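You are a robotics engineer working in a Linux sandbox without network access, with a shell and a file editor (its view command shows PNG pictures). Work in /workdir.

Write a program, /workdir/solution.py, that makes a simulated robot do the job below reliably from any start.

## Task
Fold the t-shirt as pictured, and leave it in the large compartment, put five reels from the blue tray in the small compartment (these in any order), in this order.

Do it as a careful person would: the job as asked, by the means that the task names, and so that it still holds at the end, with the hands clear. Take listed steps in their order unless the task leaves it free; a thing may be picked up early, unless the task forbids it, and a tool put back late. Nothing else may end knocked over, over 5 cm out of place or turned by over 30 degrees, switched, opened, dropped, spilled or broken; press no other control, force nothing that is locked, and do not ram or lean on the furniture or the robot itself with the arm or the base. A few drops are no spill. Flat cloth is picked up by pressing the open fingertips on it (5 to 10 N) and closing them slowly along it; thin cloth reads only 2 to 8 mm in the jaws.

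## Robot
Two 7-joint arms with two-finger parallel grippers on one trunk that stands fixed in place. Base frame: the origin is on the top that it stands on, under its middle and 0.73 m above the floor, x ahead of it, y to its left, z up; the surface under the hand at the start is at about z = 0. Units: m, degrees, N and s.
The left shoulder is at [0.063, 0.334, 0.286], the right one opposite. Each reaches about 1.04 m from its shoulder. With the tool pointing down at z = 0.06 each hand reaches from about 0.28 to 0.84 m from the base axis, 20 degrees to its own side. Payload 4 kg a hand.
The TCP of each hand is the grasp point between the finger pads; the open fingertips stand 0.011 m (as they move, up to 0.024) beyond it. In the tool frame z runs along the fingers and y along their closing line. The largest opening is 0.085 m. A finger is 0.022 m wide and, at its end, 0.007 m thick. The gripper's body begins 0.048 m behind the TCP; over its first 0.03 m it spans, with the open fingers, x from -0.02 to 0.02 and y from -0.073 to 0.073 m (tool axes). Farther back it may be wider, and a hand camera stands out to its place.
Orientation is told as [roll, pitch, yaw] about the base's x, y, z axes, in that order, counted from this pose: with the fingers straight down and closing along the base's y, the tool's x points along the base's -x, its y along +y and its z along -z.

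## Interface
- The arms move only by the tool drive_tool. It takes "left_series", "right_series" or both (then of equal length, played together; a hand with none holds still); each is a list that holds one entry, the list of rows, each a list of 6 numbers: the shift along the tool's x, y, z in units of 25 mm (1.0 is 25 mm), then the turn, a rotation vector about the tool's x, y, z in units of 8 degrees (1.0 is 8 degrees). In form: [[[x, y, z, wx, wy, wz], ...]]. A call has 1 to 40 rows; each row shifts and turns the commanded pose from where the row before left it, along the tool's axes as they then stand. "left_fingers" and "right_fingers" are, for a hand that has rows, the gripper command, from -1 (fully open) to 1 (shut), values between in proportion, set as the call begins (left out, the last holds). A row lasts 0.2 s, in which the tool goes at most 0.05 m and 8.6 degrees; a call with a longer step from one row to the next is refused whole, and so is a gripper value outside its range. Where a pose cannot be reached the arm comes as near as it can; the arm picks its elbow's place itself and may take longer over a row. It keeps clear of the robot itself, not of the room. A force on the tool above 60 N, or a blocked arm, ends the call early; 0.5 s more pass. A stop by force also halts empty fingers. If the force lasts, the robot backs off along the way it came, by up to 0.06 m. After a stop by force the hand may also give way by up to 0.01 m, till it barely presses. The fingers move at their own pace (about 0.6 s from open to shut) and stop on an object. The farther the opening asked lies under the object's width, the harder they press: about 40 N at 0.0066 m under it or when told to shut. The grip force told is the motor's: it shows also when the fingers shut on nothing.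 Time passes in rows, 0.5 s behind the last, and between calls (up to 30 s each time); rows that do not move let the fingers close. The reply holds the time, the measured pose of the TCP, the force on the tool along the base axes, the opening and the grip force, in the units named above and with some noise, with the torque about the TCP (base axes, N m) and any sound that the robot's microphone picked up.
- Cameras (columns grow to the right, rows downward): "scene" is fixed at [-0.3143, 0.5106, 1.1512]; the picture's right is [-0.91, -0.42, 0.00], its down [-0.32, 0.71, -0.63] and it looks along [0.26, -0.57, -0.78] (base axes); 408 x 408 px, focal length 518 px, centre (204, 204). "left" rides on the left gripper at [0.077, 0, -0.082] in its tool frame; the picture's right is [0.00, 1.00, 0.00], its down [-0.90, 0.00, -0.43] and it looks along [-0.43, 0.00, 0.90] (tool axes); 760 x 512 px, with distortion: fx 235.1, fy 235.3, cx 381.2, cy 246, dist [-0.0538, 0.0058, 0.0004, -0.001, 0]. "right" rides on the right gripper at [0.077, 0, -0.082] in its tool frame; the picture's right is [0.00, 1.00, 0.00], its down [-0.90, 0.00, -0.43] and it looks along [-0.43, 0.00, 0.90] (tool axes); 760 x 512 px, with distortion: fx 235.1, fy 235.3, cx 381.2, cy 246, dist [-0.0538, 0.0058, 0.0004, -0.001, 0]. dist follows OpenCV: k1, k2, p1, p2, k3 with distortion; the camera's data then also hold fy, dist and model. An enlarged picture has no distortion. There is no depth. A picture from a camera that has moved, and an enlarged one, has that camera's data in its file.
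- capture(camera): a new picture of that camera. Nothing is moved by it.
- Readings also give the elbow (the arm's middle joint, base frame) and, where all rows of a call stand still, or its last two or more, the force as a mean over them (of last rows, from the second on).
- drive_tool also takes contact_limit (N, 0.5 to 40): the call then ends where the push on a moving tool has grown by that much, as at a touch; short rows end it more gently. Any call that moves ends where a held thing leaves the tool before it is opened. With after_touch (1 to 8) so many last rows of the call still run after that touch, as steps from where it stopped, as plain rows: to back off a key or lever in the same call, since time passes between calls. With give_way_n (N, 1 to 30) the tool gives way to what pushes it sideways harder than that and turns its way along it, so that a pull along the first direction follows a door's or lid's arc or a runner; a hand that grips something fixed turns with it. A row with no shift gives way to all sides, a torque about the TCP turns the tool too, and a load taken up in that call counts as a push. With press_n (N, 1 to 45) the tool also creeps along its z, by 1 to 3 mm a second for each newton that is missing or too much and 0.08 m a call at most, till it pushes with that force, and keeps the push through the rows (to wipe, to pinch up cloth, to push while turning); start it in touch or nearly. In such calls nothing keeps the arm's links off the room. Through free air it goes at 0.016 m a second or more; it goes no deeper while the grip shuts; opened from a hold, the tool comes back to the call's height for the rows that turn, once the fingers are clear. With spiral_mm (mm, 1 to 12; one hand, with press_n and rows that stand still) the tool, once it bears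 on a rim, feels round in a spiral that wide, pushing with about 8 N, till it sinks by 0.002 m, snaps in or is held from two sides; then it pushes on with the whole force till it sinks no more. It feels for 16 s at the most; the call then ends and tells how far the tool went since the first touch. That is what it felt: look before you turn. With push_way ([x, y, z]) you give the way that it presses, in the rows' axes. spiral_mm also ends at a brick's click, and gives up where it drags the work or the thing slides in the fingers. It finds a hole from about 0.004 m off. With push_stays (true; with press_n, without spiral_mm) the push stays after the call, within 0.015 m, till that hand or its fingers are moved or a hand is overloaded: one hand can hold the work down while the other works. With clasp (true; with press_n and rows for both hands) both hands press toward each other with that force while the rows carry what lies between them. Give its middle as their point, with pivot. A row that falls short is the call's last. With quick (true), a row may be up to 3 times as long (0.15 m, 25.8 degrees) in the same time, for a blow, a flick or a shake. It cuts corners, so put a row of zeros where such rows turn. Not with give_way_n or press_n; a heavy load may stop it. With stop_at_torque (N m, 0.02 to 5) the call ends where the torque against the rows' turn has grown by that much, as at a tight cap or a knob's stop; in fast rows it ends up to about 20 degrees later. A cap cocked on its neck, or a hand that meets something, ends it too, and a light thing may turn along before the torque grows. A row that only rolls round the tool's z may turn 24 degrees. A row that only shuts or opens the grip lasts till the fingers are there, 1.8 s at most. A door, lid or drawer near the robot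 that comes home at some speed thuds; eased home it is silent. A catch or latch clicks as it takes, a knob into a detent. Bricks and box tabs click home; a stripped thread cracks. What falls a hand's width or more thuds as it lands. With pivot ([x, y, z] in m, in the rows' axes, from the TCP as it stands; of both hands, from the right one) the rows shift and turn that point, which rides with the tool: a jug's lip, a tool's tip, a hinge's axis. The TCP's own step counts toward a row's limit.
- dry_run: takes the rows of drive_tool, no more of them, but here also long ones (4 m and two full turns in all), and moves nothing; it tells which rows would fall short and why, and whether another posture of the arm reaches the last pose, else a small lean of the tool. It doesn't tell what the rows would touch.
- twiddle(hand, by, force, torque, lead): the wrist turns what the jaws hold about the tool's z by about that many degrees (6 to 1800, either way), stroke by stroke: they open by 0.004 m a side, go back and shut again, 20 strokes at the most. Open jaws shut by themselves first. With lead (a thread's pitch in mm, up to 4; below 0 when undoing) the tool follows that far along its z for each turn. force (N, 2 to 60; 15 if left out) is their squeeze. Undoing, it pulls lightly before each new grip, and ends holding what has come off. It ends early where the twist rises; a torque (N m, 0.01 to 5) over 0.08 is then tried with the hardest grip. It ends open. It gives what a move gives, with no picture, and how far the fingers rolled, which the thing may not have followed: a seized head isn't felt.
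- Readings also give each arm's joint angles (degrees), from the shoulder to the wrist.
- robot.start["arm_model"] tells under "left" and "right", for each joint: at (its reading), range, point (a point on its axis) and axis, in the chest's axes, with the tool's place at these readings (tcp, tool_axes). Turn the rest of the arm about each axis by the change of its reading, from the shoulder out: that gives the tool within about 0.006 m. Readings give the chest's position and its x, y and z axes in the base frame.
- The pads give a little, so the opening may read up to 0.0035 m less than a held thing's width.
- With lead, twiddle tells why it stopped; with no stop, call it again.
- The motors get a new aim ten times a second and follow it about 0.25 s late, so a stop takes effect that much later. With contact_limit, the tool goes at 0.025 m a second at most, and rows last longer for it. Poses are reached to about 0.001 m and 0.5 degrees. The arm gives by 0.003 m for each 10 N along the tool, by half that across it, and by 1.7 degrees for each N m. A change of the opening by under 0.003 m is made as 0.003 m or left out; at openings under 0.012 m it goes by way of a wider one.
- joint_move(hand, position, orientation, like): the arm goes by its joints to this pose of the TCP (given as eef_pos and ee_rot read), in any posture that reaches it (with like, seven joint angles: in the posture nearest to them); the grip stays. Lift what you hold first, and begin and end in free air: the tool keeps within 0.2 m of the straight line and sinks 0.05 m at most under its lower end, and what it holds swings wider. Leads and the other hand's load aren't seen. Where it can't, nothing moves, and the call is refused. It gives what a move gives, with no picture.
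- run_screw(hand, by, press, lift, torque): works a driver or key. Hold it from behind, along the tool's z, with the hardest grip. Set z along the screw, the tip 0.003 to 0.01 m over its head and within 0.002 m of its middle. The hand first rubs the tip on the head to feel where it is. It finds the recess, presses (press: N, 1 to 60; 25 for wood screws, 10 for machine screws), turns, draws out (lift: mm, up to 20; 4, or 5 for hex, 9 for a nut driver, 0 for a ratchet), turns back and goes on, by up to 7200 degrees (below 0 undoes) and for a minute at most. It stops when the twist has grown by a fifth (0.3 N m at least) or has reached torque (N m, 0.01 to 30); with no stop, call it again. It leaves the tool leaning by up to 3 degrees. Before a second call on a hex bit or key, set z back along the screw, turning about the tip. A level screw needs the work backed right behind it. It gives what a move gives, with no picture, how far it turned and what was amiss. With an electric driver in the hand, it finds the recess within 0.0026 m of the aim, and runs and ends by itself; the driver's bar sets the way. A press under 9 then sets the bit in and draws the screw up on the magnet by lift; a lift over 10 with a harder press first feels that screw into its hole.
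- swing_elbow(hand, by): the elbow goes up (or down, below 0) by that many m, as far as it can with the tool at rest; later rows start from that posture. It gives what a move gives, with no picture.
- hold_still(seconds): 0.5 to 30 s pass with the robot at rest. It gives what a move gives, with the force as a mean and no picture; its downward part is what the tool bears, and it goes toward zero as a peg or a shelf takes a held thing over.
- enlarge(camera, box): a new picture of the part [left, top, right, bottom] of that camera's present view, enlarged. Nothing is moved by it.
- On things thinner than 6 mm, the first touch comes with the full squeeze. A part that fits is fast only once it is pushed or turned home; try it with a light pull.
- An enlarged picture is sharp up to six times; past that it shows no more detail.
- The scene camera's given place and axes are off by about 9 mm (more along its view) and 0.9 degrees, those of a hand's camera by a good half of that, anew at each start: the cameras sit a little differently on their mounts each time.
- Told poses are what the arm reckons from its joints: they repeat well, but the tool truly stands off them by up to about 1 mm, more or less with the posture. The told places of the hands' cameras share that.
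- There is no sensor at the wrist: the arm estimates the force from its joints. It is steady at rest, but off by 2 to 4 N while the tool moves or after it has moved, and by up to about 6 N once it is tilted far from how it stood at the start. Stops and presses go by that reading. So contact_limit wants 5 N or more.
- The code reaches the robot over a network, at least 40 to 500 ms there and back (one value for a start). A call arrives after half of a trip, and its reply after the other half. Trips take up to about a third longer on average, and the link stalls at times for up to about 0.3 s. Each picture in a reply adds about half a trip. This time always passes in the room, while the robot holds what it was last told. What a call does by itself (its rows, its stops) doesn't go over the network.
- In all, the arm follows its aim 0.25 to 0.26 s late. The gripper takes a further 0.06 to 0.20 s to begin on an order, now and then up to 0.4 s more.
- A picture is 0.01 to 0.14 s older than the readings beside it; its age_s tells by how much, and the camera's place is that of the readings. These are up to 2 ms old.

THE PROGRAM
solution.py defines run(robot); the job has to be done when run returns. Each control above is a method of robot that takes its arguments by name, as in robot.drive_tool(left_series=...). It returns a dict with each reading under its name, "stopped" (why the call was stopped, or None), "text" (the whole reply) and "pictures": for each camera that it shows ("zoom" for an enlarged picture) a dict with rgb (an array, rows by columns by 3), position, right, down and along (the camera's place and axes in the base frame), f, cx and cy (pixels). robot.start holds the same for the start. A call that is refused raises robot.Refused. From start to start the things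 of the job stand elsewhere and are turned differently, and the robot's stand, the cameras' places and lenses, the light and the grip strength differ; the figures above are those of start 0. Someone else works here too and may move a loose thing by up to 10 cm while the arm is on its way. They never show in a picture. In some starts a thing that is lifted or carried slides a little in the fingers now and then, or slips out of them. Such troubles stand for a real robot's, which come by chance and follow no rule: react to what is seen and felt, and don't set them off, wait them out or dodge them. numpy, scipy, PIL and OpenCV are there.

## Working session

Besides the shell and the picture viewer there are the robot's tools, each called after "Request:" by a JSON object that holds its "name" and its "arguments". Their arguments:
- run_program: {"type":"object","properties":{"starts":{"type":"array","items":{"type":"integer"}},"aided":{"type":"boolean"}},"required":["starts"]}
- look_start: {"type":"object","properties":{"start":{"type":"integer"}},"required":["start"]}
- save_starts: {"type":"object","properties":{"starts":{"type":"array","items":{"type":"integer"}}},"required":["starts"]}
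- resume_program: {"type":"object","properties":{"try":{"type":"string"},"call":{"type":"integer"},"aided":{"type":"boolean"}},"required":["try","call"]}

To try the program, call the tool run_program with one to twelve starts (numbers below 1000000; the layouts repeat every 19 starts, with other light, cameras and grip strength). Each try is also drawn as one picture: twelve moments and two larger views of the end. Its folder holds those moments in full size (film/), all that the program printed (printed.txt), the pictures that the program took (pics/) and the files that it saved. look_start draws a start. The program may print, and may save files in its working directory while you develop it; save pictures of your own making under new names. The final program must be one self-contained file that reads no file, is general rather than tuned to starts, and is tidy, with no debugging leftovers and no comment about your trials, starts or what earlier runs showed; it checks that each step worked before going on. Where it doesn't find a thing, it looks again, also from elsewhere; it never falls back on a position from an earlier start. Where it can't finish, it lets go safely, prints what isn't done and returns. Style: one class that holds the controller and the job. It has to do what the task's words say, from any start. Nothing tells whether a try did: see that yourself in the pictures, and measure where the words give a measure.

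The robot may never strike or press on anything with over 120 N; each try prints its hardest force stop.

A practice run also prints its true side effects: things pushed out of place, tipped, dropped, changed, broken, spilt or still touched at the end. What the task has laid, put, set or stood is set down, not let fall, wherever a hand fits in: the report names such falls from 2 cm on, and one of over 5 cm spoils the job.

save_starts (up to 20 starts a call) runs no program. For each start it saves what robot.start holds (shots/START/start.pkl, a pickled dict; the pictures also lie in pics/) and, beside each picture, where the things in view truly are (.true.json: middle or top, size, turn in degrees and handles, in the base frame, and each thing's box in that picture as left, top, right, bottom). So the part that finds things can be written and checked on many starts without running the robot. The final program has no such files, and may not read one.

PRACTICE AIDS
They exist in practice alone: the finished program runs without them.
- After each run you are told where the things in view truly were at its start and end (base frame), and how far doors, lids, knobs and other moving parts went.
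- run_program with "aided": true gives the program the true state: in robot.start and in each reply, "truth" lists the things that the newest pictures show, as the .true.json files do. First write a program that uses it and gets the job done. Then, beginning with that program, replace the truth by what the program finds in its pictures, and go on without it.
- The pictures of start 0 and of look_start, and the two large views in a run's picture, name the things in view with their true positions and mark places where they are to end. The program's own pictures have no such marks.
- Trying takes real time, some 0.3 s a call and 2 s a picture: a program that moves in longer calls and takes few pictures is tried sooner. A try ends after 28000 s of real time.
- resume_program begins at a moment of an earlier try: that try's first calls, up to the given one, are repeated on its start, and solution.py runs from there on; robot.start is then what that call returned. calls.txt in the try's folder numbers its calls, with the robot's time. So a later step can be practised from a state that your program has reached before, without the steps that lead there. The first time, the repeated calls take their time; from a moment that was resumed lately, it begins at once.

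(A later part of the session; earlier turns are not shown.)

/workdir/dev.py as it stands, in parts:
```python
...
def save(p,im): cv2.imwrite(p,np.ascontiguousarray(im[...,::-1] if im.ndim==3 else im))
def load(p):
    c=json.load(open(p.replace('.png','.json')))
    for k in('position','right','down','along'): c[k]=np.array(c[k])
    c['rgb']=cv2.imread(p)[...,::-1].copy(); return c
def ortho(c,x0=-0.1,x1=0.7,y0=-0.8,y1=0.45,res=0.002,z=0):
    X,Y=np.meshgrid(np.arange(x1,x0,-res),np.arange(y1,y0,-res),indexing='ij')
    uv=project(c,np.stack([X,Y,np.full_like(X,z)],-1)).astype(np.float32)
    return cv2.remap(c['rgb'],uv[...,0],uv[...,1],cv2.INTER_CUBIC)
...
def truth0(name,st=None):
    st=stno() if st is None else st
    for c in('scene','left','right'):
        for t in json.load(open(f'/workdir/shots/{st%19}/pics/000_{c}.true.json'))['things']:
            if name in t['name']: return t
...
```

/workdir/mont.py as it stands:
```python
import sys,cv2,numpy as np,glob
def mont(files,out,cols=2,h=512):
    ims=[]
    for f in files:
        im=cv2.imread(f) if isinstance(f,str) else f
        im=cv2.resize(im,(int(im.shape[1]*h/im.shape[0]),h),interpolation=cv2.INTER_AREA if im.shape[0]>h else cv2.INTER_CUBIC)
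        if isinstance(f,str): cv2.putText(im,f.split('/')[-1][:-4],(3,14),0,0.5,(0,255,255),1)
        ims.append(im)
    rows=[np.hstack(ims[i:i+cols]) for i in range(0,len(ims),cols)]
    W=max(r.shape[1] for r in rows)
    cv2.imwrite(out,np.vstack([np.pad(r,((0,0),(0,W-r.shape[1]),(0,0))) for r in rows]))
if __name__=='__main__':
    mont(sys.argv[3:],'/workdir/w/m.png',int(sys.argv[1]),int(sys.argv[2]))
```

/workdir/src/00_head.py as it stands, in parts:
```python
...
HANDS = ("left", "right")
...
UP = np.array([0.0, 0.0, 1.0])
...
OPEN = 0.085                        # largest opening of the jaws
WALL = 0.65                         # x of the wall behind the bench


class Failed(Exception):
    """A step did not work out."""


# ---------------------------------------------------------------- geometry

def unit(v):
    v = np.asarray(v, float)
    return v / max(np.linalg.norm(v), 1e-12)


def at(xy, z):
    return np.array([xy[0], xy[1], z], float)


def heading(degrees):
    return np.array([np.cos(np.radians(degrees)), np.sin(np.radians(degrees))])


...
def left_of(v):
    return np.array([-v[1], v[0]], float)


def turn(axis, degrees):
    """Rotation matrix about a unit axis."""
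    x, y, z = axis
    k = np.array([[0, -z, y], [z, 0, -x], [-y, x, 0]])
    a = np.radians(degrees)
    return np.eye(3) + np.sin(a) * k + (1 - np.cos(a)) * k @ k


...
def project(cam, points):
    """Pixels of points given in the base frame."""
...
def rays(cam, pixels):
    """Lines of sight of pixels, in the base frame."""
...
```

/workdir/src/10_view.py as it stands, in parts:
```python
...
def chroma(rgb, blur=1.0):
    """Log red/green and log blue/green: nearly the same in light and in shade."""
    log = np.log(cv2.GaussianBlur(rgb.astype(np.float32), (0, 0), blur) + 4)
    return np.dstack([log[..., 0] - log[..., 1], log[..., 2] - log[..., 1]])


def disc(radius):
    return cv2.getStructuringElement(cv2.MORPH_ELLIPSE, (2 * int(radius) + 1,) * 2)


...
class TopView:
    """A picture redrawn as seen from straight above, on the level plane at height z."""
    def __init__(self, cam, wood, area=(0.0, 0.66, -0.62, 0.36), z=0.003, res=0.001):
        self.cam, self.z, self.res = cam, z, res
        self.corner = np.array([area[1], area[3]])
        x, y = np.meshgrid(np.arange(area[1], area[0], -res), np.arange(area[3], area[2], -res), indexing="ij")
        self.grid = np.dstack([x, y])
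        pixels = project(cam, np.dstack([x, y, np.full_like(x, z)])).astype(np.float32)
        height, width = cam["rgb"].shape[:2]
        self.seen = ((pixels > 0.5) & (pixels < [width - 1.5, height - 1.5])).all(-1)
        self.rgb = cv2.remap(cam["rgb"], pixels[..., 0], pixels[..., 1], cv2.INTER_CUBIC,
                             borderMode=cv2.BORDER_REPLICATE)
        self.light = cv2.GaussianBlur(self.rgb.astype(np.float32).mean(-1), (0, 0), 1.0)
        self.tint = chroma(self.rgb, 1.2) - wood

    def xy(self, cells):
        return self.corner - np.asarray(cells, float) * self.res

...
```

View /workdir/w/m.png

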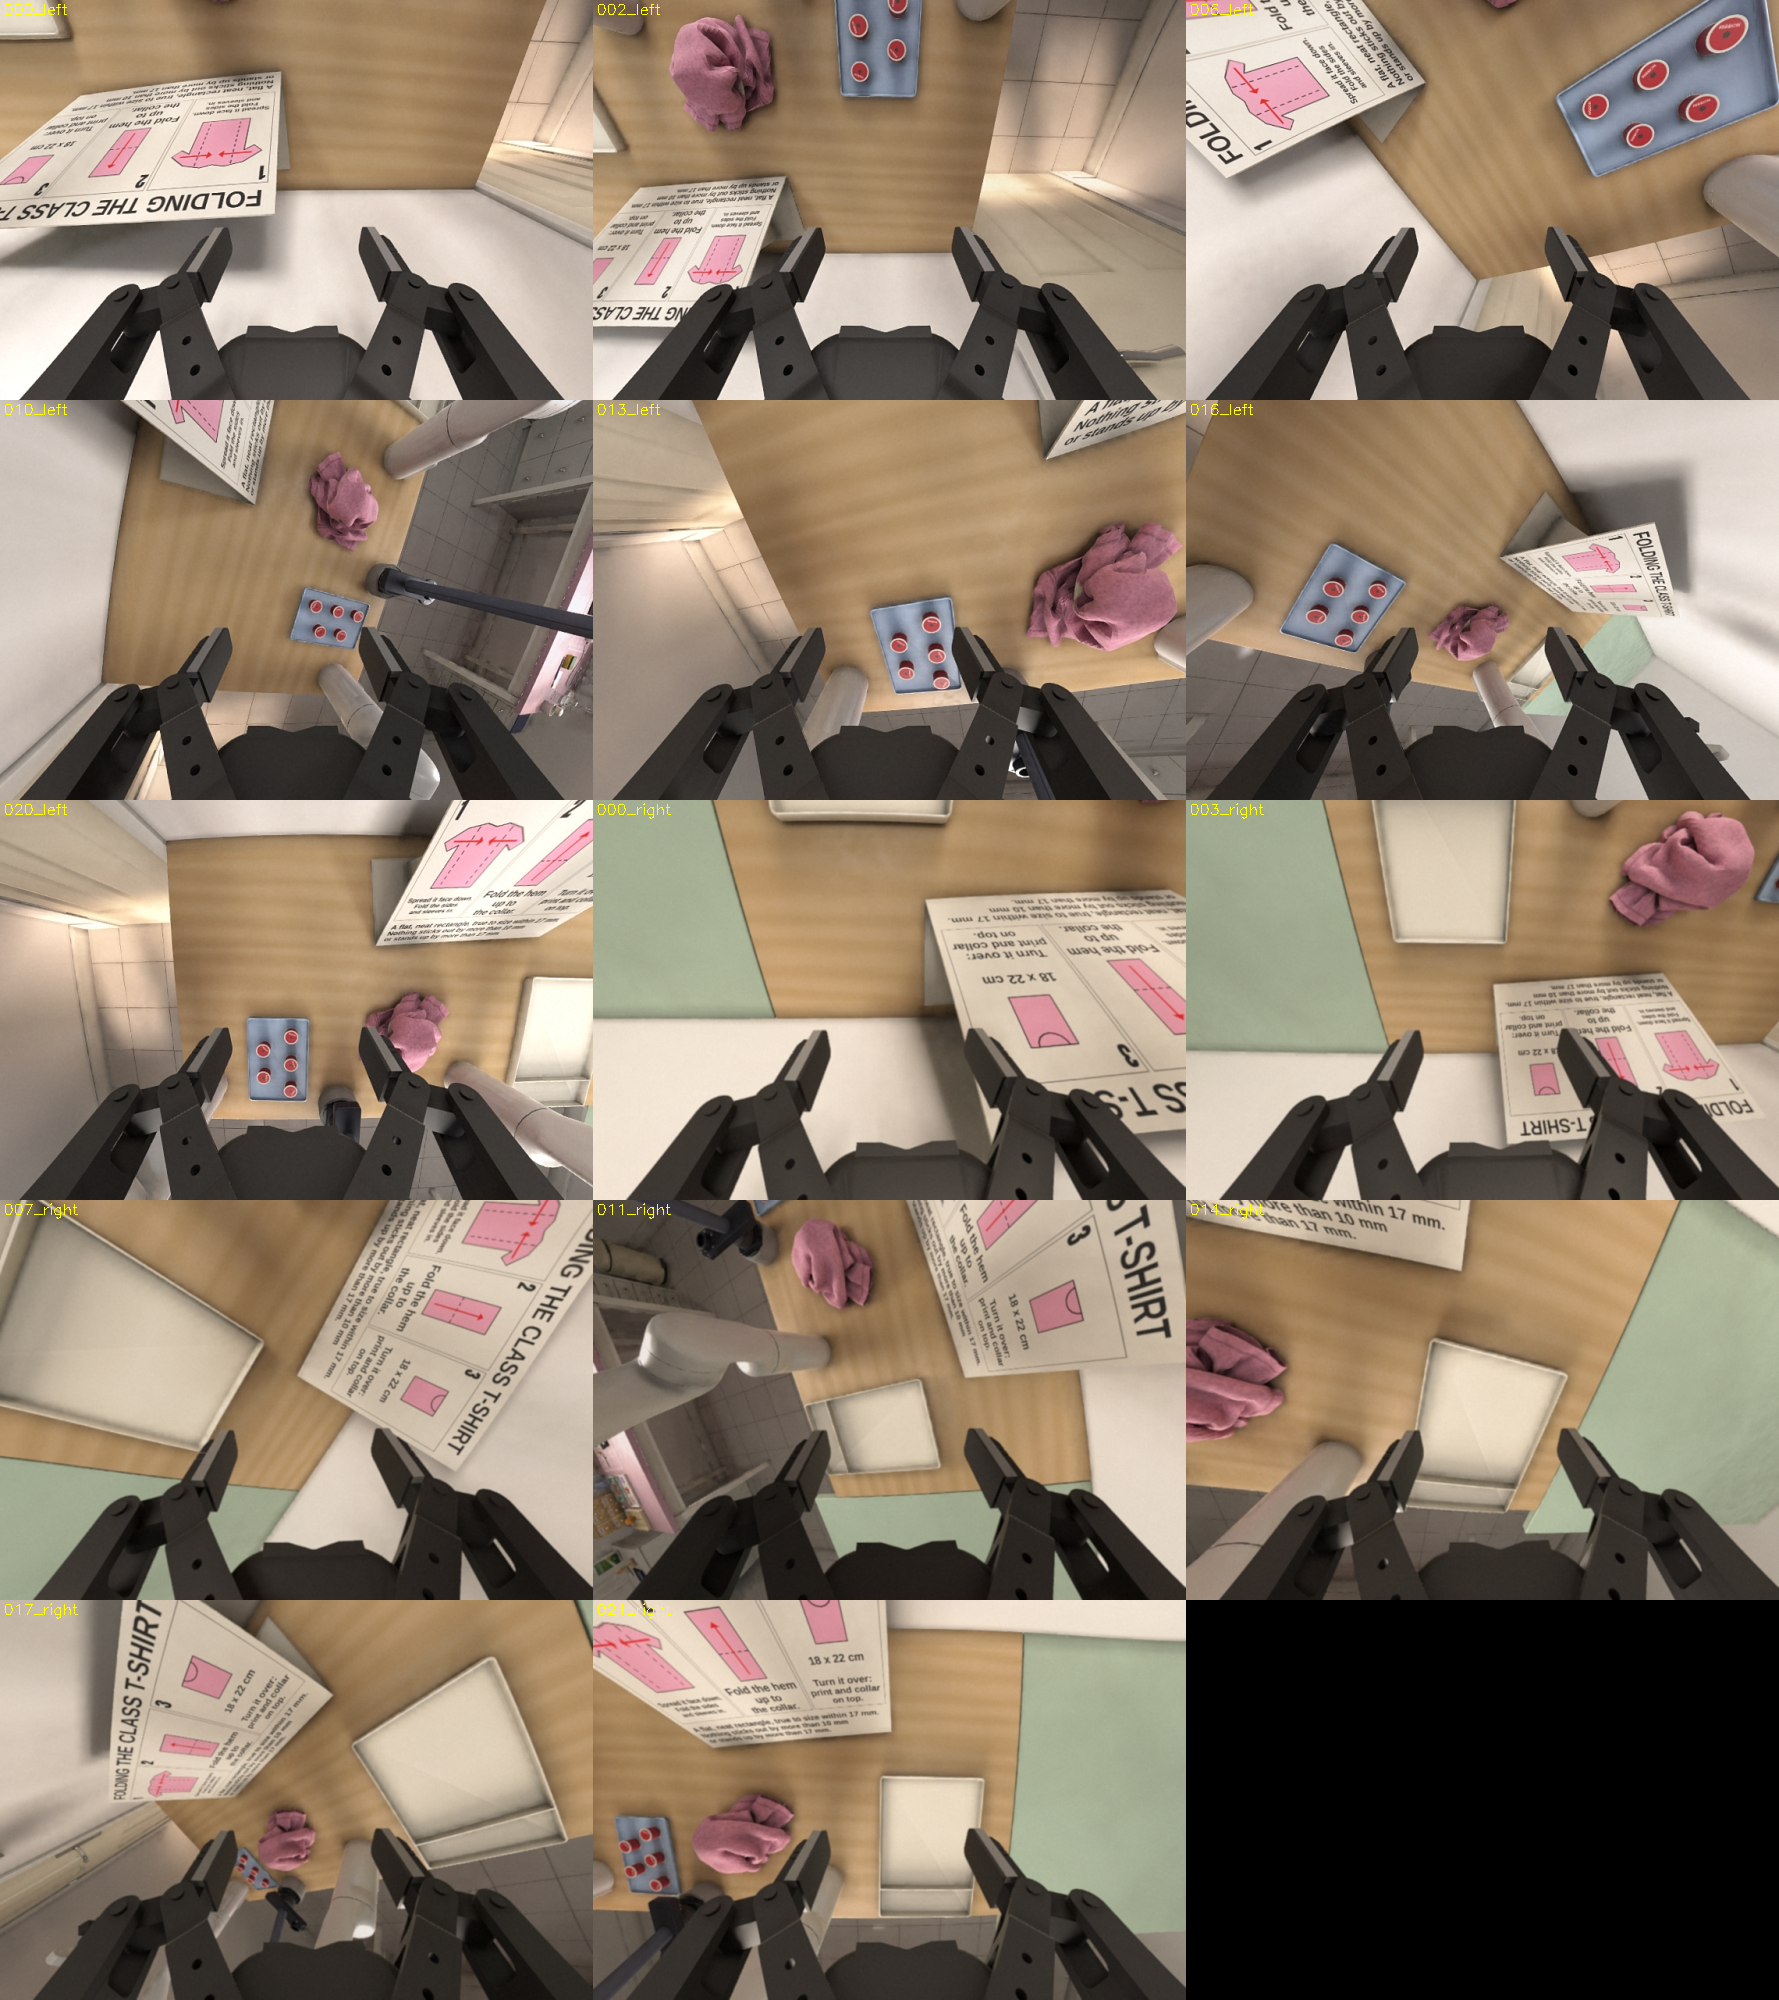

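```bash
cd /workdir; cat runs/017_start0/pics/006_left.json; cat > src/12_mount.py <<'EOF'

def free_of_gripper(cam):
    """The part of a hand camera's picture that its own gripper leaves free."""
    height, width = cam["rgb"].shape[:2]
    rows, columns = np.mgrid[:height, :width]
    zone = rows > 0.54 * height + 0.55 * np.maximum(np.abs(columns - cam["cx"]) - 0.19 * width, 0)
    dark = cv2.GaussianBlur(cam["rgb"].max(-1), (0, 0), 1.5) < 0.55 * np.median(cam["rgb"].max(-1))
    return cv2.dilate((zone & dark).astype(np.uint8), disc(9)) == 0


def remounted(cam, offset):
    """A camera's data with its mount shifted (m) and turned (rad) along its own axes."""
    axes = np.column_stack([cam["right"], cam["down"], cam["along"]])
    right, down, along = (axes @ Rotation.from_rotvec(offset[3:]).as_matrix()).T
    return dict(cam, position=cam["position"] + axes @ offset[:3], right=right, down=down, along=along)


def mount_offsets(pictures):
    """How the hand cameras truly sit: the offsets that let the sight lines of like spots meet."""
    sift, spots = cv2.SIFT_create(2500, contrastThreshold=0.02, enable_precise_upscale=True), []
    for hand, cam in pictures:
        gray = cv2.cvtColor(cam["rgb"], cv2.COLOR_RGB2GRAY)
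        points, looks = sift.detectAndCompute(gray, free_of_gripper(cam).astype(np.uint8))
        axes = np.column_stack([cam["right"], cam["down"], cam["along"]])
        lines = rays(cam, [point.pt for point in points]) @ axes
        spots.append((lines / np.linalg.norm(lines, axis=1, keepdims=True), looks))
    pairs = []
    for i, j in zip(*np.triu_indices(len(pictures), 1)):
        found = cv2.BFMatcher().knnMatch(spots[i][1], spots[j][1], k=2)
        index = np.array([(a.queryIdx, a.trainIdx) for a, b in found if a.distance < 0.75 * b.distance])
        if len(index) >= 8:
            pairs.append((i, j, spots[i][0][index[:, 0]], spots[j][0][index[:, 1]]))
    usual = np.tile([0.004] * 3 + [0.007] * 3, 2)

    def misses(offsets):
        cams = [remounted(cam, offsets.reshape(2, 6)[HANDS.index(hand)]) for hand, cam in pictures]
        angles = [np.zeros(0)]
        for i, j, a, b in pairs:
            a, b = (d @ np.array([cams[k][axis] for axis in ("right", "down", "along")]) for k, d in ((i, a), (j, b)))
            span = cams[j]["position"] - cams[i]["position"]
            n, m = np.cross(span, a), np.cross(span, b)
            angles.append(np.sum(n * b, axis=1) / np.sqrt(np.sum(n * n + m * m, axis=1) + 1e-9))
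        return np.concatenate(angles)

    offsets = np.zeros(12)
    for gate in (0.05, 0.015, 0.006, 0.004):
        good = np.abs(misses(offsets)) < gate
        offsets = least_squares(lambda o: np.r_[misses(o)[good] * 2 / gate, 0.5 * o / usual], offsets,
                                loss="soft_l1", x_scale=usual).x
    return dict(zip(HANDS, offsets.reshape(2, 6)))
EOF
cat > t_cal.py <<'EOF'
from dev import *
out={}
for st in (0,1,3,4,7,8,9,10,12,15,17,18):
    P=[(('left' if 'left' in f else 'right'),load(f)) for f in sorted(glob.glob(f'runs/017_start{st}/pics/*t.png'))]
    t=time.time(); o=mount_offsets(P); o2=mount_offsets(P[2:8]+P[10:12]); out[st]=o
    print(st,f'{time.time()-t:.1f}s')
    for h in HANDS: print('  ',h,(o[h][:3]*1000).round(1),np.degrees(o[h][3:]).round(2),'|',(o2[h][:3]*1000).round(1),np.degrees(o2[h][3:]).round(2))
pickle.dump(out,open('w/cal.pkl','wb'))
EOF
python3 t_cal.py
```

```text
{"position": [0.2311, 0.0688, 0.3331], "right": [-0.7603, 0.5597, -0.3297], "down": [0.3886, 0.7987, 0.4596], "along": [0.5206, 0.2214, -0.8247], "f": 235.1, "cx": 381.2, "cy": 246.0, "fy": 235.3, "dist": [-0.0538, 0.0058, 0.0004, -0.001, 0], "model": "radial", "age_s": 0.083}0 7.8s
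   left [ 2.4  1.3 -3.5] [ 0.43 -0.21  0.25] | [ 2.5  0.5 -3.4] [ 0.39 -0.22  0.23]
   right [-4.3 -0.7  3.8] [-0.06  0.28  0.75] | [-4.5 -0.5  3.5] [-0.07  0.33  0.64]
1 9.7s
   left [ 1.  -1.8  2.4] [ 0.17  0.32 -0.04] | [ 1.  -1.8  2.5] [0.13 0.27 0.1 ]
   right [ 0.7 -1.8  3.8] [-0.23  0.22  0.24] | [-0.1 -1.3  2.8] [-0.2   0.31  0.17]
3 8.5s
   left [4.1 2.9 4.8] [0.16 0.47 0.13] | [4.  2.4 5.1] [0.09 0.44 0.21]
   right [-4.7 -1.9 -2.5] [0.06 0.35 0.32] | [-5.4 -1.8 -2.6] [0.06 0.49 0.15]
4 8.7s
   left [-2.  -2.   4.2] [ 0.42 -0.17  0.13] | [-2.7 -2.9  4.5] [ 0.3  -0.09  0.15]
   right [-0.3 -2.7 -0.4] [ 0.   -0.63  0.53] | [-0.6 -2.9  0. ] [ 0.04 -0.56  0.51]
7 9.4s
   left [ 1.   0.1 -3. ] [-0.11 -0.2   0.11] | [ 0.9 -0.2 -3. ] [-0.13 -0.18  0.06]
   right [ 5.8 -7.6  5.7] [-0.05  0.17  0.31] | [ 5.4 -7.5  6. ] [-0.01  0.26  0.21]
8 7.9s
   left [-1.3  1.5  4.9] [ 0.7  -0.08  0.7 ] | [-0.8  0.6  2.7] [ 0.6  -0.06  0.54]
   right [ 1.   0.8 -5.3] [-0.64  0.13  0.  ] | [ 0.4  0.2 -7.6] [-0.76  0.19 -0.21]
9 9.5s
   left [ 0.2 -1.5  0.1] [-0.31  0.15 -0.25] | [ 1.1 -2.4  1. ] [-0.4  -0.03 -0.09]
   right [ 0.9  1.3 11.5] [-0.12  0.5  -0.51] | [ 0.5  1.2 13.4] [-0.05  0.63 -0.57]
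10 6.5s
   left [ 2.2 -1.8  8.4] [-0.22 -0.09 -0.16] | [ 1.9 -2.1  8.8] [-0.23 -0.06 -0.18]
   right [ 2.6 -2.4  9.6] [ 0.18 -0.56  0.07] | [ 2.3 -2.4  8.9] [ 0.15 -0.52 -0.01]
12 7.1s
   left [ 1.4  0.2 -0.3] [ 0.35  0.11 -0.34] | [ 1.7  0.4 -0.7] [ 0.41  0.06 -0.25]
   right [ 4.3 -1.5  6.2] [ 0.38 -0.73 -0.22] | [ 3.9 -1.6  5.8] [ 0.36 -0.66 -0.24]
15 6.5s
   left [-0.8 -3.9  1.2] [0.26 0.05 0.54] | [-0.6 -2.2 -0.5] [0.41 0.08 0.56]
   right [ 1.9  0.6 -1.8] [0.38 0.32 0.01] | [ 1.6  0.5 -3.9] [0.32 0.3  0.09]
17 6.6s
   left [ 1.7  2.1 -0.7] [ 0.2   0.13 -0.42] | [ 1.7  2.4 -1.3] [ 0.22  0.16 -0.39]
   right [-3.8  1.9  2.3] [0.02 0.34 0.23] | [-3.8  1.9  2.7] [0.09 0.38 0.14]
18 8.0s
   left [2.7 1.9 3.2] [-0.56  0.11 -0.27] | [2.5 2.  3.9] [-0.53  0.12 -0.3 ]
   right [ 2.3 -0.4  1.7] [-0.24  0.08 -0.35] | [ 1.8 -2.9  1.6] [-0.46  0.15 -0.34]
```

```bash
cd /workdir; cat > t_rect.py <<'EOF'
from dev import *
cal=pickle.load(open('w/cal.pkl','rb'))
def pics(st): return [(h,remounted(load(f),cal[st][h])) for f in sorted(glob.glob(f'runs/017_start{st}/pics/*t.png')) for h in [('left' if 'left' in f else 'right')]]
if __name__=='__main__':
  ims=[]
  for st,k in((0,6),(0,7),(8,6),(8,13)):
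    t=truth0('leaflet',st); yaw=t['yaw']; w=at(heading(yaw),0); back=at(left_of(heading(yaw)),0)
    foot=at(np.array(t['centre'][:2]),0)-0.0955*back; slope=back*np.sin(np.radians(27))+UP*np.cos(np.radians(27))
    U,V=np.meshgrid(np.arange(-0.25,0.25,0.001),np.arange(0.33,-0.03,-0.001))
    c=pics(st)[k][1]; uv=project(c,foot+U[...,None]*w+V[...,None]*slope).astype(np.float32)
    im=cv2.remap(c['rgb'],uv[...,0],uv[...,1],cv2.INTER_CUBIC); im[330,::4]=im[33,::4]=(255,0,0); im[::4,40]=im[::4,460]=(255,0,0); ims.append(im)
  save('w/m.png',np.vstack([np.hstack(ims[:2]),np.hstack(ims[2:])]))
  ims=[]
  for st in (0,3,8,9):
    for k in (2,4,8):
      c=pics(st)[k][1]; im=ortho(c,0.02,0.34,0.0,0.28,0.001,0.026)
      for t in json.load(open(f'shots/{st}/pics/000_scene.true.json'))['things']:
        if t['name']=='reel': cv2.circle(im,(int(round((0.28-t['centre'][1])*1000)),int(round((0.34-t['centre'][0])*1000))),1,(0,255,0),-1)
      ims.append(im)
  save('w/m2.png',np.vstack([np.hstack(ims[:6]),np.hstack(ims[6:])]))
EOF
python3 t_rect.py
```

```text
(no output)
```

View /workdir/w/m.png

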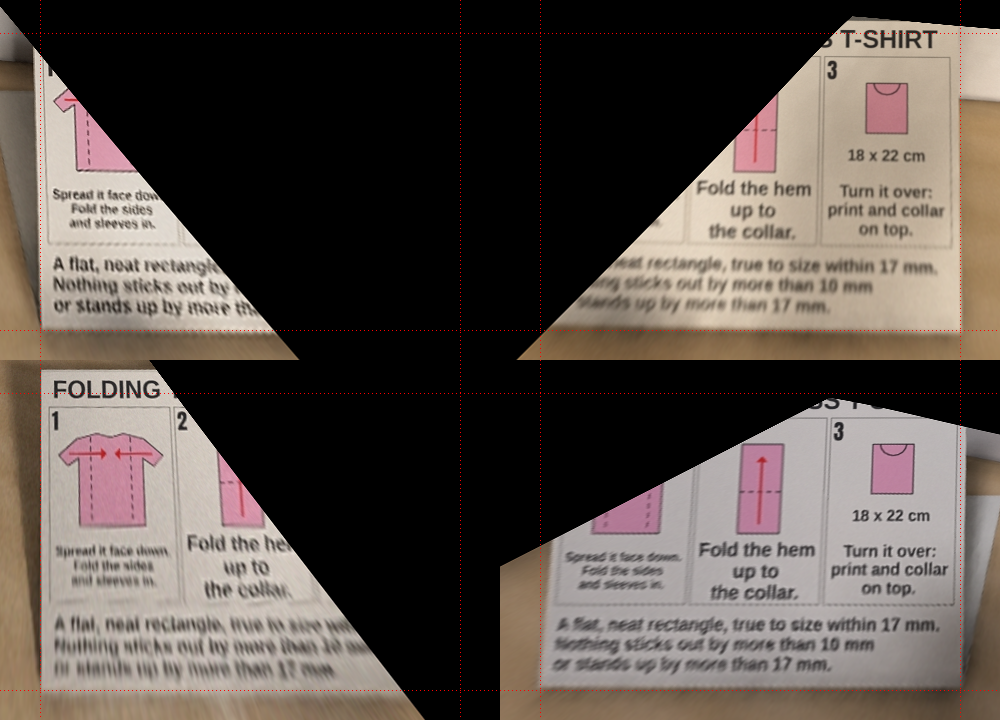

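View /workdir/w/m2.png

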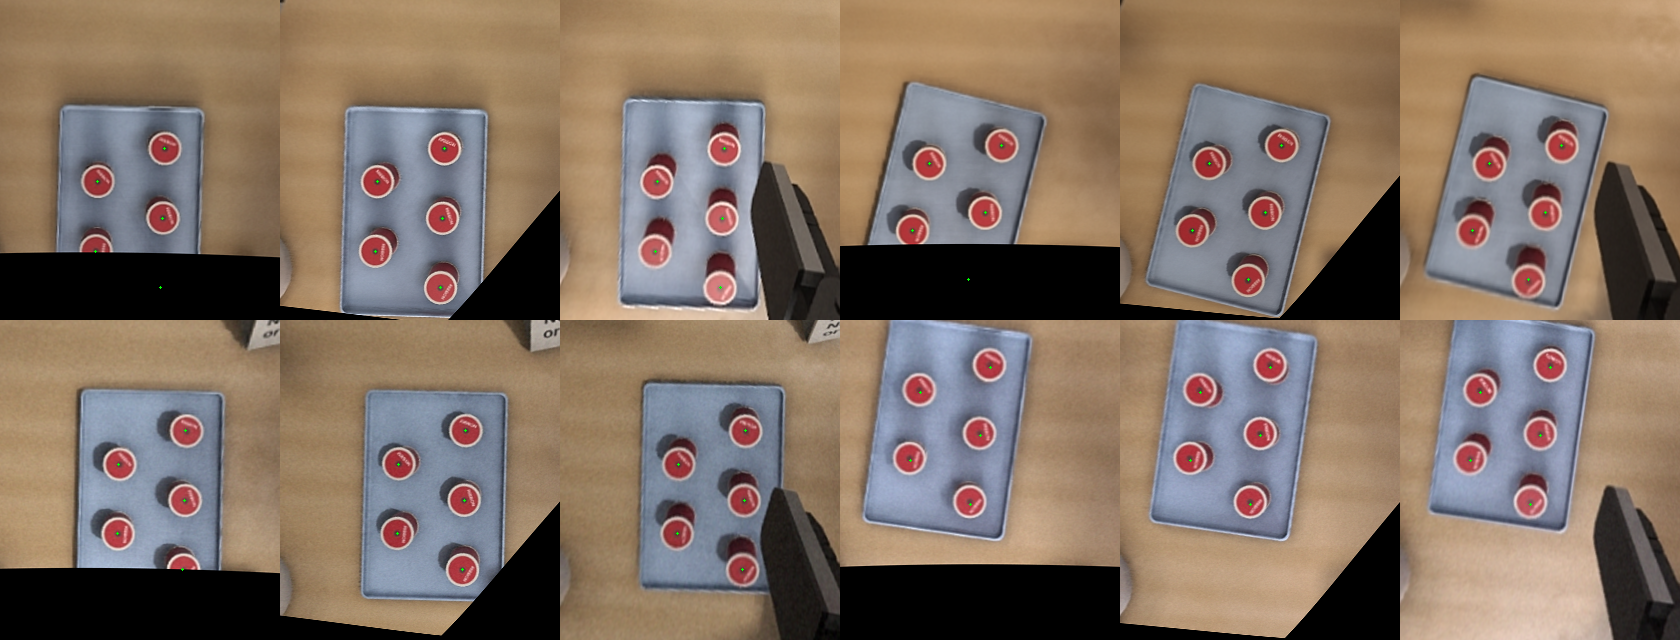

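```bash
cd /workdir; cat > t2.py <<'EOF'
from t_rect import *
for st in (0,8,3):
    t=truth0('leaflet',st); yaw=t['yaw']; w=at(heading(yaw),0); back=at(left_of(heading(yaw)),0)
    foot=at(np.array(t['centre'][:2]),0)-0.0955*back
    P=pics(st); sift=cv2.SIFT_create(enable_precise_upscale=True)
    K=[sift.detectAndCompute(cv2.cvtColor(c['rgb'],cv2.COLOR_RGB2GRAY),None) for h,c in P]; X=[]
    for i in range(len(P)):
      for j in range(i):
        for a,b in cv2.BFMatcher().knnMatch(K[i][1],K[j][1],k=2):
          if a.distance<0.7*b.distance:
            ci,cj=P[i][1],P[j][1]; d1=unit(rays(ci,K[i][0][a.queryIdx].pt)); d2=unit(rays(cj,K[j][0][a.trainIdx].pt))
            if d1@d2>0.97: continue
            s=np.linalg.lstsq(np.c_[d1,-d2],cj['position']-ci['position'],rcond=None)[0]
            p,q=ci['position']+s[0]*d1,cj['position']+s[1]*d2
            if np.linalg.norm(p-q)<0.002: X.append((p+q)/2)
    X=(np.array(X)-foot)@np.c_[w,back,UP]; m=(abs(X[:,0])<0.21)&(X[:,2]>0.01)&(X[:,2]<0.27)&(abs(X[:,1]-0.48*X[:,2])<0.03)
    X=X[m]; r=least_squares(lambda a:(X[:,1]-a[0]-a[1]*X[:,2]-a[2]*X[:,0])*1000,[0,0.5,0],loss='cauchy')
    print(st,len(X),r.x,np.degrees(np.arctan(r.x[1])),np.median(abs(r.fun)),X[:,2].max())
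EOF
python3 t2.py
```

```text
0 1141 [-0.00243102  0.57308634 -0.00602872] 29.816433006073392 0.6337112162945066 0.25751915947979553
8 430 [-0.002226    0.57241501  0.00260176] 29.787469735704697 0.6443148613525598 0.26499564641437107
3 886 [-0.00519096  0.57609391 -0.00530184] 29.94598238744251 1.0428583793491693 0.2573687854905861
```

```bash
cd /workdir; cat > src/14_find.py <<'EOF'

def wood_colour(cam):
    """The bench's chroma as this camera sees it."""
    view = TopView(cam, 0.0, (0.05, 0.6, -0.75, 0.35), res=0.004)
    colours = view.tint[view.seen & (view.light > 50)]
    return np.median(colours[colours[:, 1] < np.percentile(colours[:, 1], 40)], axis=0)


def placed(pose, points):
    """Points of a thing's own frame in the base frame, for its pose (x, y, turn)."""
    return np.asarray(points, float) @ turn(UP, pose[2]).T + at(pose, 0)


def lookup(cam, image, points, order=0):
    """An image's values at points of the room; nan where the camera does not see them."""
    pixels = project(cam, points)
    return ndimage.map_coordinates(image, [pixels[..., 1], pixels[..., 0]], order=order, cval=np.nan)


class Shape:
    """A pale, rigid thing on the bench, in its own frame: x ahead, y to the left.

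    spots maps "wood", "pale" or "pink" to points of that colour; edges are its borders with
    the bench, each as (one end, the other end, the way inward, the height of an outer wall).
    """

    def __init__(self, name, spots, edges):
        self.name, self.spots, self.edges = name, spots, edges

    def search(self, cams, area):
        """The pose in the area whose spots fit best, and how well (1 at best)."""
        x, y = np.meshgrid(np.arange(*area[:2], 0.015), np.arange(*area[2:], 0.015))
        shifts = np.stack([x, y, 0 * x], -1).reshape(-1, 1, 3)
        turns = np.arange(-42, 43, 6)
        score = np.zeros((len(turns), len(shifts)))
        for kind, spots in self.spots.items():
            total, count = 0.0, 0.0
            for cam in cams:
                red, blue = np.moveaxis(cam["tint"], -1, 0)
                match = {"wood": blue < 0.08, "pale": (blue > 0.08) & (red < 0.0) & (red > -0.27),
                         "pink": (red > 0.06) & (blue > 0.25)}[kind]
                image = np.where(cam["free"], match, np.nan).astype(np.float32)
                values = np.array([lookup(cam, image, placed((0, 0, a), spots) + shifts) for a in turns])
                total, count = total + np.nansum(values, -1), count + np.isfinite(values).sum(-1)
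            score += total / (count + 0.1 * len(spots)) / len(self.spots)
        i, j = np.unravel_index(np.argmax(score), score.shape)
        return np.r_[shifts[j, 0, :2], turns[i]], score[i, j]

    def refine(self, cams, pose):
        """The pose that lays its edges on those in the pictures, and the share of them that fit."""
        for reach in (0.026, 0.012, 0.006):
            steps, sights = np.arange(-reach - 0.004, reach + 0.0041, 0.001), []
            for cam in cams:
                image = np.where(cam["free"], np.minimum(cam["tint"][..., 1], 0.2), np.nan).astype(np.float32)
                for start, end, inward, wall in self.edges:
                    way = turn(UP, pose[2]) @ inward
                    drop = wall * UP if (cam["position"] - placed(pose, start)) @ way < 0 else 0.0
                    own = np.linspace(start, end, int(np.linalg.norm(np.subtract(end, start)) / 0.012)) - drop
                    values = lookup(cam, image, placed(pose, own)[:, None] + steps[:, None] * way, 1)
                    rise = np.nan_to_num(values[:, 8:] + values[:, 6:-2] - values[:, 2:-6] - values[:, :-8])
                    for point, row, seen in zip(own, rise, np.isfinite(values).all(1)):
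                        if seen and row.max() > 0.1:
                            peak = np.maximum(row - 0.7 * row.max(), 0) * (abs(np.arange(len(row)) - row.argmax()) < 6)
                            spot = placed(pose, point) + way * (peak @ steps[4:-4] / peak.sum())
                            sights.append((cam["position"], unit(spot - cam["position"]), point,
                                           unit(np.subtract(end, start))))
            if len(sights) < 12:
                return pose, 0
            eye, line, point, tangent = map(np.array, zip(*sights))

            def misses(p):
                normal = np.cross(line, tangent @ turn(UP, p[2]).T)
                return np.sum((placed(p, point) - eye) * normal, 1) / np.linalg.norm(normal, axis=1)
            guess = pose
            pose = least_squares(lambda p: np.r_[misses(p), (p - guess) * [0.02, 0.02, 1e-4]], pose,
                                 loss="cauchy", f_scale=reach / 5, x_scale=[1, 1, 300]).x
        return pose, int(np.sum(np.abs(misses(pose)) < 0.003))


def on_panel(y, up):
    """A point on the leaflet's sloping face; its own frame begins in the middle of its foot."""
    return np.array([up * np.sin(np.radians(PANEL_LEAN)), y, up * np.cos(np.radians(PANEL_LEAN))])


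LEAFLET = Shape(
    "leaflet",
    {"wood": [(-0.015, y, 0) for y in np.linspace(-0.2, 0.2, 7)] + [(0.005, y, 0) for y in (-0.23, 0.23) * 3],
     "pale": [on_panel(y, up) for y in np.linspace(-0.195, 0.195, 7) for up in (0.015, 0.1)],
     "pink": [on_panel(y, up) for y in (-0.138, 0.0, 0.138) for up in (0.2, 0.22)]},
    [((0, -0.2, 0), (0, 0.2, 0), on_panel(0, 1), 0.0)]
    + [(on_panel(s * PANEL_HALF, 0.005), on_panel(s * PANEL_HALF, 0.2), (0, -s, 0), 0.0) for s in (-1, 1)])

KIT_TRAY = Shape(
    "kit tray",
    {kind: [(a * (TRAY[0] + out), b * (TRAY[1] + out), 0.01) for a in (-1, -0.5, 0, 0.5, 1) for b in (-1, 0, 1)
            if 1 in (abs(a), abs(b))] for kind, out in (("wood", 0.02), ("pale", -0.012))},
    [((s * TRAY[0], -0.1, TRAY[2]), (s * TRAY[0], 0.1, TRAY[2]), (-s, 0, 0), TRAY[2]) for s in (-1, 1)]
    + [((-0.16, s * TRAY[1], TRAY[2]), (0.16, s * TRAY[1], TRAY[2]), (0, -s, 0), TRAY[2]) for s in (-1, 1)])


def reels_in(cam, wood, area):
    """The middles of the reels that stand upright in the area: red discs with a pale rim."""
    view = TopView(cam, wood, area, z=REEL_TOP)
    red = np.clip(view.tint[..., 0] - 0.6 * np.maximum(view.tint[..., 1] - 0.25, 0), 0, 0.6)
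    light = np.log(view.light + 4)
    radius = np.hypot(*np.mgrid[-21:22, -21:22])

    def ring(image, inner, outer):
        kernel = ((radius >= inner) & (radius < outer)).astype(np.float32)
        return cv2.filter2D(image.astype(np.float32), -1, kernel / kernel.sum())
    face = ring(red, 4, 12)
    score = face - ring(red, 14, 17) + ring(light, 14, 16.5) - ring(light, 9, 12)
    peaks = (score == cv2.dilate(score, disc(20))) & (score > 0.35) & (face > 0.3) & (ring(view.seen, 0, 17) > 0.98)
    return [view.xy(cell) for cell in np.argwhere(peaks)]
EOF
python3 - <<'EOF'
import re
p='/workdir/src/00_head.py'; s=open(p).read()
s=s.replace('''WALL = 0.65                         # x of the wall behind the bench
''','''WALL = 0.65                         # x of the wall behind the bench
BENCH = (0.0, 0.62, -0.9, 0.38)     # x from, x to, y from, y to
PANEL_HALF, PANEL_LEAN = 0.21, 30.0  # half the leaflet's width, and how far it leans back
TRAY = (0.1775, 0.1175, 0.022)      # the kit tray: half its length, half its width, its height
FLOOR = 0.004                       # height of the trays' floors
LARGE, SMALL = 0.039, -0.137        # middles of the compartments along the kit tray
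REEL, REEL_TOP = 0.033, 0.026       # a reel's width, and the height of its top in a tray
''')
open(p,'w').write(s)
p='/workdir/src/10_view.py'; s=open(p).read()
s=s.replace('''        self.rgb = cv2.remap(''','''        if "free" in cam:
            self.seen &= cv2.remap(cam["free"].astype(np.uint8), pixels, None, cv2.INTER_NEAREST) > 0
        self.rgb = cv2.remap(''')
open(p,'w').write(s)
EOF
cat > t_find.py <<'EOF'
from t_rect import *
for st in cal:
    P=pics(st)
    for h,c in P: c['free']=free_of_gripper(c)
    wood={h:np.median([wood_colour(c) for k,c in P if k==h],axis=0) for h in HANDS}
    for h,c in P: c['tint']=chroma(c['rgb'],0.7)-wood[h]
    C=[c for h,c in P]; t0=time.time()
    t=truth0('leaflet',st); a=t['yaw']+90; T=np.r_[np.array(t['centre'][:2])-0.0985*heading(a),a]
    p,sc=LEAFLET.search(C[-2:],(0.2,0.55,-0.6,0.2)); o=[]
    for cs in (C[-2:],C[2:4],C[-2:-1],C[-1:]):
        q,n=LEAFLET.refine(cs,p); o.append((((q-T)*[1000,1000,1]).round(1).tolist(),n))
    print(st,'L',round(sc,2),((p-T)*[1000,1000,1]).round().tolist(),o)
    t=truth0('kit tray',st); T=np.r_[t['centre'][:2],t['yaw']+90]
    p,sc=KIT_TRAY.search([C[-1]],(0.05,0.5,-0.8,0.2)); o=[]
    for cs in (C[-1:],C[3:4],C[5:6]):
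        q,n=KIT_TRAY.refine(cs,p); o.append((((q-T)*[1000,1000,1]).round(1).tolist(),n))
    print('   T',round(sc,2),((p-T)*[1000,1000,1]).round().tolist(),o)
    R=np.array([t['centre'][:2] for t in json.load(open(f'shots/{st}/pics/000_scene.true.json'))['things'] if t['name']=='reel'])
    print('   R',len(R),[[round(np.linalg.norm(R-r,axis=1).min()*1000,1) for r in reels_in(C[k],wood['left'],(0,0.6,-0.4,0.38))] for k in(4,8,12)],f'{time.time()-t0:.1f}s')
EOF
python3 t_find.py 2>&1 | sed 's/np.float64//g'
```

```text
0 L 0.89 [-1.0, -9.0, 2.0] [([2.4, -0.9, -0.3], 104), ([3.6, -2.5, -0.5], 91), ([2.8, -8.9, -0.3], 40), ([2.8, -0.8, -0.4], 62)]
   T 0.76 [7.0, -3.0, -4.0] [([1.7, 2.1, 0.0], 53), ([2.0, 0.7, 0.3], 50), ([1.4, 1.3, 0.3], 48)]
   R 5 [[(0.0), (0.0), (0.0), (0.0), (0.0)], [(1.0)], [(1.0)]] 1.6s
1 L 0.94 [-3.0, -3.0, 0.0] [([1.6, 0.5, -0.3], 94), ([3.3, 2.1, -0.2], 82), ([1.6, -6.2, -0.4], 46), ([1.8, 3.5, -0.3], 43)]
   T 0.9 [-6.0, 5.0, -2.0] [([-0.6, 0.7, -0.7], 72), ([-0.2, -0.1, -0.6], 65), ([-0.0, 0.6, -0.6], 62)]
   R 5 [[(1.4), (1.0), (1.0), (1.4), (2.0)], [(1.0), (1.0), (266.8)], [(1.0), (1.0), (1.0)]] 1.4s
3 L 0.95 [-2.0, 13.0, -2.0] [([0.5, 0.9, -0.5], 95), ([1.9, 5.6, -0.4], 81), ([1.4, 0.5, -0.5], 44), ([0.0, 4.2, -0.5], 44)]
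   T 0.9 [-9.0, -10.0, -2.0] [([-1.1, 1.8, 0.0], 63), ([-0.5, -1.0, 0.4], 59), ([-1.2, -0.4, 0.5], 57)]
   R 5 [[(0.0), (0.0), (1.0), (1.0), (1.0)], [(289.4)], [(1.4), (1.0)]] 1.3s
4 L 0.91 [5.0, -5.0, 2.0] [([2.7, 2.5, 0.6], 84), ([2.4, -7.3, 0.6], 80), ([1.5, -6.5, 0.5], 42), ([3.3, 4.9, 0.5], 46)]
   T 0.89 [9.0, -13.0, 0.0] [([0.7, 1.2, -0.3], 70), ([1.3, 0.8, -0.1], 61), ([0.9, 0.7, 0.0], 56)]
   R 4 [[(0.0), (1.4), (1.0), (1.4), (71.0)], [(1.0), (285.8)], [(1.0), (2.0)]] 1.4s
7 L 0.89 [6.0, -2.0, -2.0] [([0.9, -2.3, -0.0], 91), ([2.1, -3.1, -0.0], 84), ([0.6, -1.4, -0.2], 45), ([1.2, 2.4, 0.2], 44)]
   T 0.9 [6.0, -12.0, 1.0] [([2.1, -0.6, -0.1], 69), ([1.8, -1.1, 0.0], 64), ([1.2, -1.5, 0.1], 57)]
   R 5 [[(1.0), (1.0), (1.0), (1.0), (1.4)], [(1.4), (1.0), (270.3), (1.4)], [(416.4), (436.8), (1.0), (1.0), (1.0), (1.4)]] 1.4s
8 L 0.92 [-4.0, -2.0, 0.0] [([1.9, 5.6, -0.1], 82), ([2.5, -1.1, -0.0], 98), ([2.3, -3.4, -0.3], 43), ([2.7, 5.3, 0.0], 44)]
   T 0.89 [-9.0, -4.0, -3.0] [([1.8, -0.2, 0.2], 70), ([2.5, -1.2, 0.4], 58), ([1.6, -1.6, 0.7], 53)]
   R 5 [[(1.0), (0.0), (0.0), (0.0), (1.0)], [(1.0)], [(0.0), (1.0)]] 1.6s
9 L 0.94 [2.0, 4.0, 1.0] [([2.2, -1.7, 0.1], 82), ([3.4, -4.9, 0.2], 81), ([3.3, -4.5, 0.1], 45), ([2.6, 6.6, 0.2], 42)]
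Traceback (most recent call last):
  File "/workdir/t_find.py", line 13, in <module>
    t=truth0('kit tray',st); T=np.r_[t['centre'][:2],t['yaw']+90]
                                     ~^^^^^^^^^^
TypeError: 'NoneType' object is not subscriptable
```

```bash
cd /workdir; python3 - <<'EOF'
import pickle,numpy as np
z=pickle.load(open('shots/0/start.pkl','rb'))
for h in('left','right'):
    m=z['arm_model'][h]; print(h,m['range'],m['at'],np.round(m['point'],3).tolist())
EOF
cat kin.py | head -60; ls w | head -50
```

```text
left [[-175.0, 175.0], [-126.0, 126.0], [-175.0, 175.0], [2.0, 145.0], [-175.0, 175.0], [-117.0, 117.0], [-175.0, 175.0]] [39.45, 46.36, 3.72, 33.55, -2.75, 100.15, 142.67] [[0.06, 0.33, -0.128], [0.063, 0.334, 0.0], [0.185, 0.242, 0.145], [0.299, 0.14, 0.29], [0.458, 0.011, 0.326], [0.541, -0.052, 0.345], [0.541, -0.053, 0.178]]
right [[-175.0, 175.0], [-126.0, 126.0], [-175.0, 175.0], [2.0, 145.0], [-175.0, 175.0], [-117.0, 117.0], [-175.0, 175.0]] [-5.88, 31.21, 34.21, 80.36, -17.65, 73.73, -138.86] [[0.06, -0.33, -0.128], [0.059, -0.335, 0.0], [0.167, -0.353, 0.18], [0.279, -0.359, 0.358], [0.434, -0.486, 0.298], [0.51, -0.553, 0.268], [0.51, -0.553, 0.101]]
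import numpy as np, pickle
from scipy.spatial.transform import Rotation as Rot
from lib import *
def rod(a,t):
    K=np.array([[0,-a[2],a[1]],[a[2],0,-a[0]],[-a[1],a[0],0]]); return np.eye(3)+np.sin(t)*K+(1-np.cos(t))*K@K
class Arm:
    def __init__(s,start,h):
        m=start['arm_model'][h]; s.at=np.array(m['at']); s.rng=np.array(m['range'])
        c=np.array(start['chest position']); s.pt=np.array(m['point'])+c; s.ax=np.array(m['axis']); s.ax/=np.linalg.norm(s.ax,axis=1)[:,None]
        s.tcp=np.array(m['tcp'])+c; s.R=np.array(m['tool_axes']).T
    def fk(s,q):
        R=np.eye(3); t=np.zeros(3); P=[];A=[]
        for i in range(7):
            P.append(R@s.pt[i]+t); A.append(R@s.ax[i])
            Q=rod(s.ax[i],np.radians(q[i]-s.at[i])); t=t+R@(s.pt[i]-Q@s.pt[i]); R=R@Q
        return R@s.tcp+t,R@s.R,np.array(P),np.array(A)
    def ik(s,p,R,q,it=80,pref=None):
        q=np.array(q,float); lo=s.rng[:,0]+3; hi=s.rng[:,1]-3
        for k in range(it):
            a,B,P,A=s.fk(q); e=np.r_[p-a,0.3*Rot.from_matrix(R@B.T).as_rotvec()]
            J=np.vstack([np.cross(A,a-P).T,0.3*A.T]); free=np.ones(7)
            for _ in range(3):
                Jf=J*free; Ji=Jf.T@np.linalg.inv(Jf@Jf.T+1e-4*np.eye(6)); dq=Ji@e
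                if pref is not None and k<it-20: dq+=(np.eye(7)-Ji@Jf)@(0.1*np.radians(pref-q)*free)
                bad=((q<=lo+1e-6)&(dq<0))|((q>=hi-1e-6)&(dq>0))
                if not bad.any(): break
                free[bad]=0
            dq=np.degrees(dq); dq*=min(1,15/max(np.abs(dq).max(),1e-9)); q=np.clip(q+dq,lo,hi)
            if np.linalg.norm(e)<1e-4 and (pref is None or k>it-20): break
        return q,np.linalg.norm(e)
S=pickle.load(open('/workdir/shots/0/start.pkl','rb'))
ARM={h:Arm(S,h) for h in('left','right')}
def solve(h,p,R,n=12):
    rs=np.random.RandomState(0); out=[]
    for k in range(n):
        q0=np.array([60 if h=='left' else 30,30,0,80,0,60,0])+rs.randn(7)*[30,15,30,20,60,40,90]
        q,e=ARM[h].ik(np.array(p,float),R,np.clip(q0,ARM[h].rng[:,0],ARM[h].rng[:,1]),pref=np.array([q0[0],20,0,80,0,q0[5],q0[6]]))
        if e<2e-3 and not any(np.abs(q-o).max()<25 for o in out): out.append(q)
    return out
if __name__=='__main__':
    np.set_printoptions(precision=3,suppress=True)
    for h in ARM: print(ARM[h].fk(np.zeros(7)))
    for q in solve('left',[0.25,-0.15,0.72],tool([0.2,-1,-0.3],[1,0,0])): print(q.round(),ARM['left'].fk(q)[2][3])
cal.pkl
col.py
leaf.py
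m.png
m2.png
o.png
o19.py
scenes0.png
scenes1.png
```

```bash
cd /workdir; ls runs/00[5-8]*/d*.png; python3 mont.py 4 360 runs/005*/d*.png runs/007*/d*.png
```

```text
runs/007_start0/d01_laid.png
runs/007_start1/d01_laid.png
runs/007_start18/d01_laid.png
runs/007_start8/d01_laid.png
runs/008_start0/d01_laid.png
runs/008_start0/d02_flat.png
runs/008_start14/d01_laid.png
runs/008_start14/d02_flat.png
runs/008_start16/d01_laid.png
runs/008_start16/d02_flat.png
runs/008_start17/d01_laid.png
runs/008_start17/d02_flat.png
runs/008_start18/d01_laid.png
runs/008_start18/d02_flat.png
runs/008_start2/d01_laid.png
runs/008_start2/d02_flat.png
runs/008_start5/d01_laid.png
runs/008_start5/d02_flat.png
runs/008_start6/d01_laid.png
runs/008_start6/d02_flat.png[ WARN:0@0.008] global loadsave.cpp:275 findDecoder imread_('runs/005*/d*.png'): can't open/read file: check file path/integrity
Traceback (most recent call last):
  File "/workdir/mont.py", line 13, in <module>
    mont(sys.argv[3:],'/workdir/w/m.png',int(sys.argv[1]),int(sys.argv[2]))
    ~~~~^^^^^^^^^^^^^^^^^^^^^^^^^^^^^^^^^^^^^^^^^^^^^^^^^^^^^^^^^^^^^^^^^^^
  File "/workdir/mont.py", line 6, in mont
    im=cv2.resize(im,(int(im.shape[1]*h/im.shape[0]),h),interpolation=cv2.INTER_AREA if im.shape[0]>h else cv2.INTER_CUBIC)
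                          ^^^^^^^^
AttributeError: 'NoneType' object has no attribute 'shape'
```

View /workdir/w/m.png

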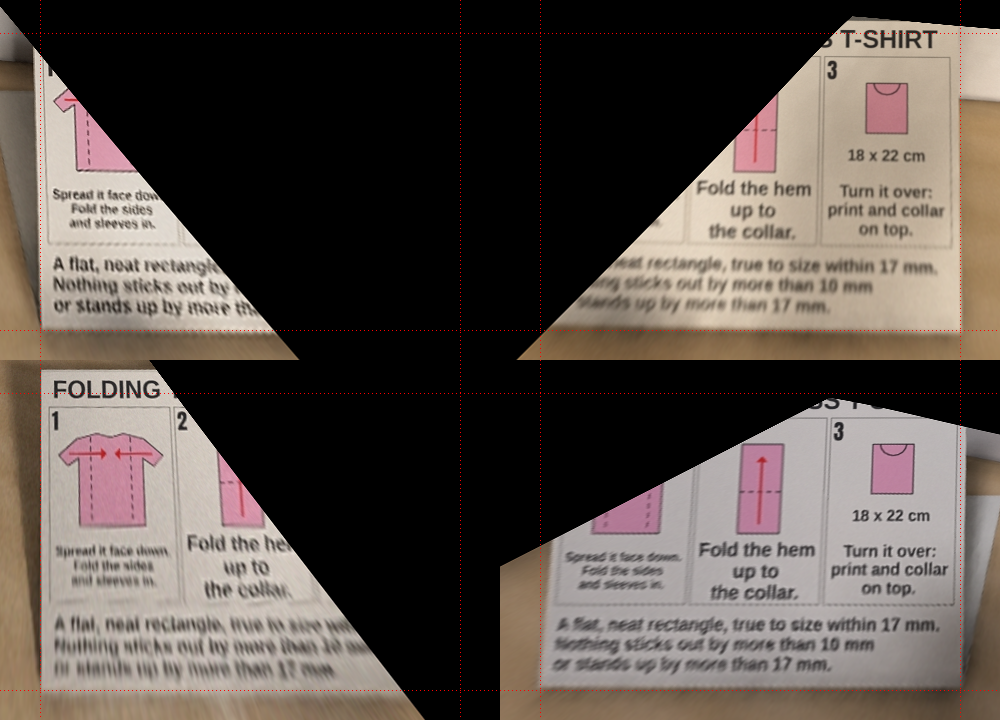

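```bash
cd /workdir; python3 mont.py 4 330 runs/007*/d*.png runs/008*/d*.png
```

```text
(no output)
```

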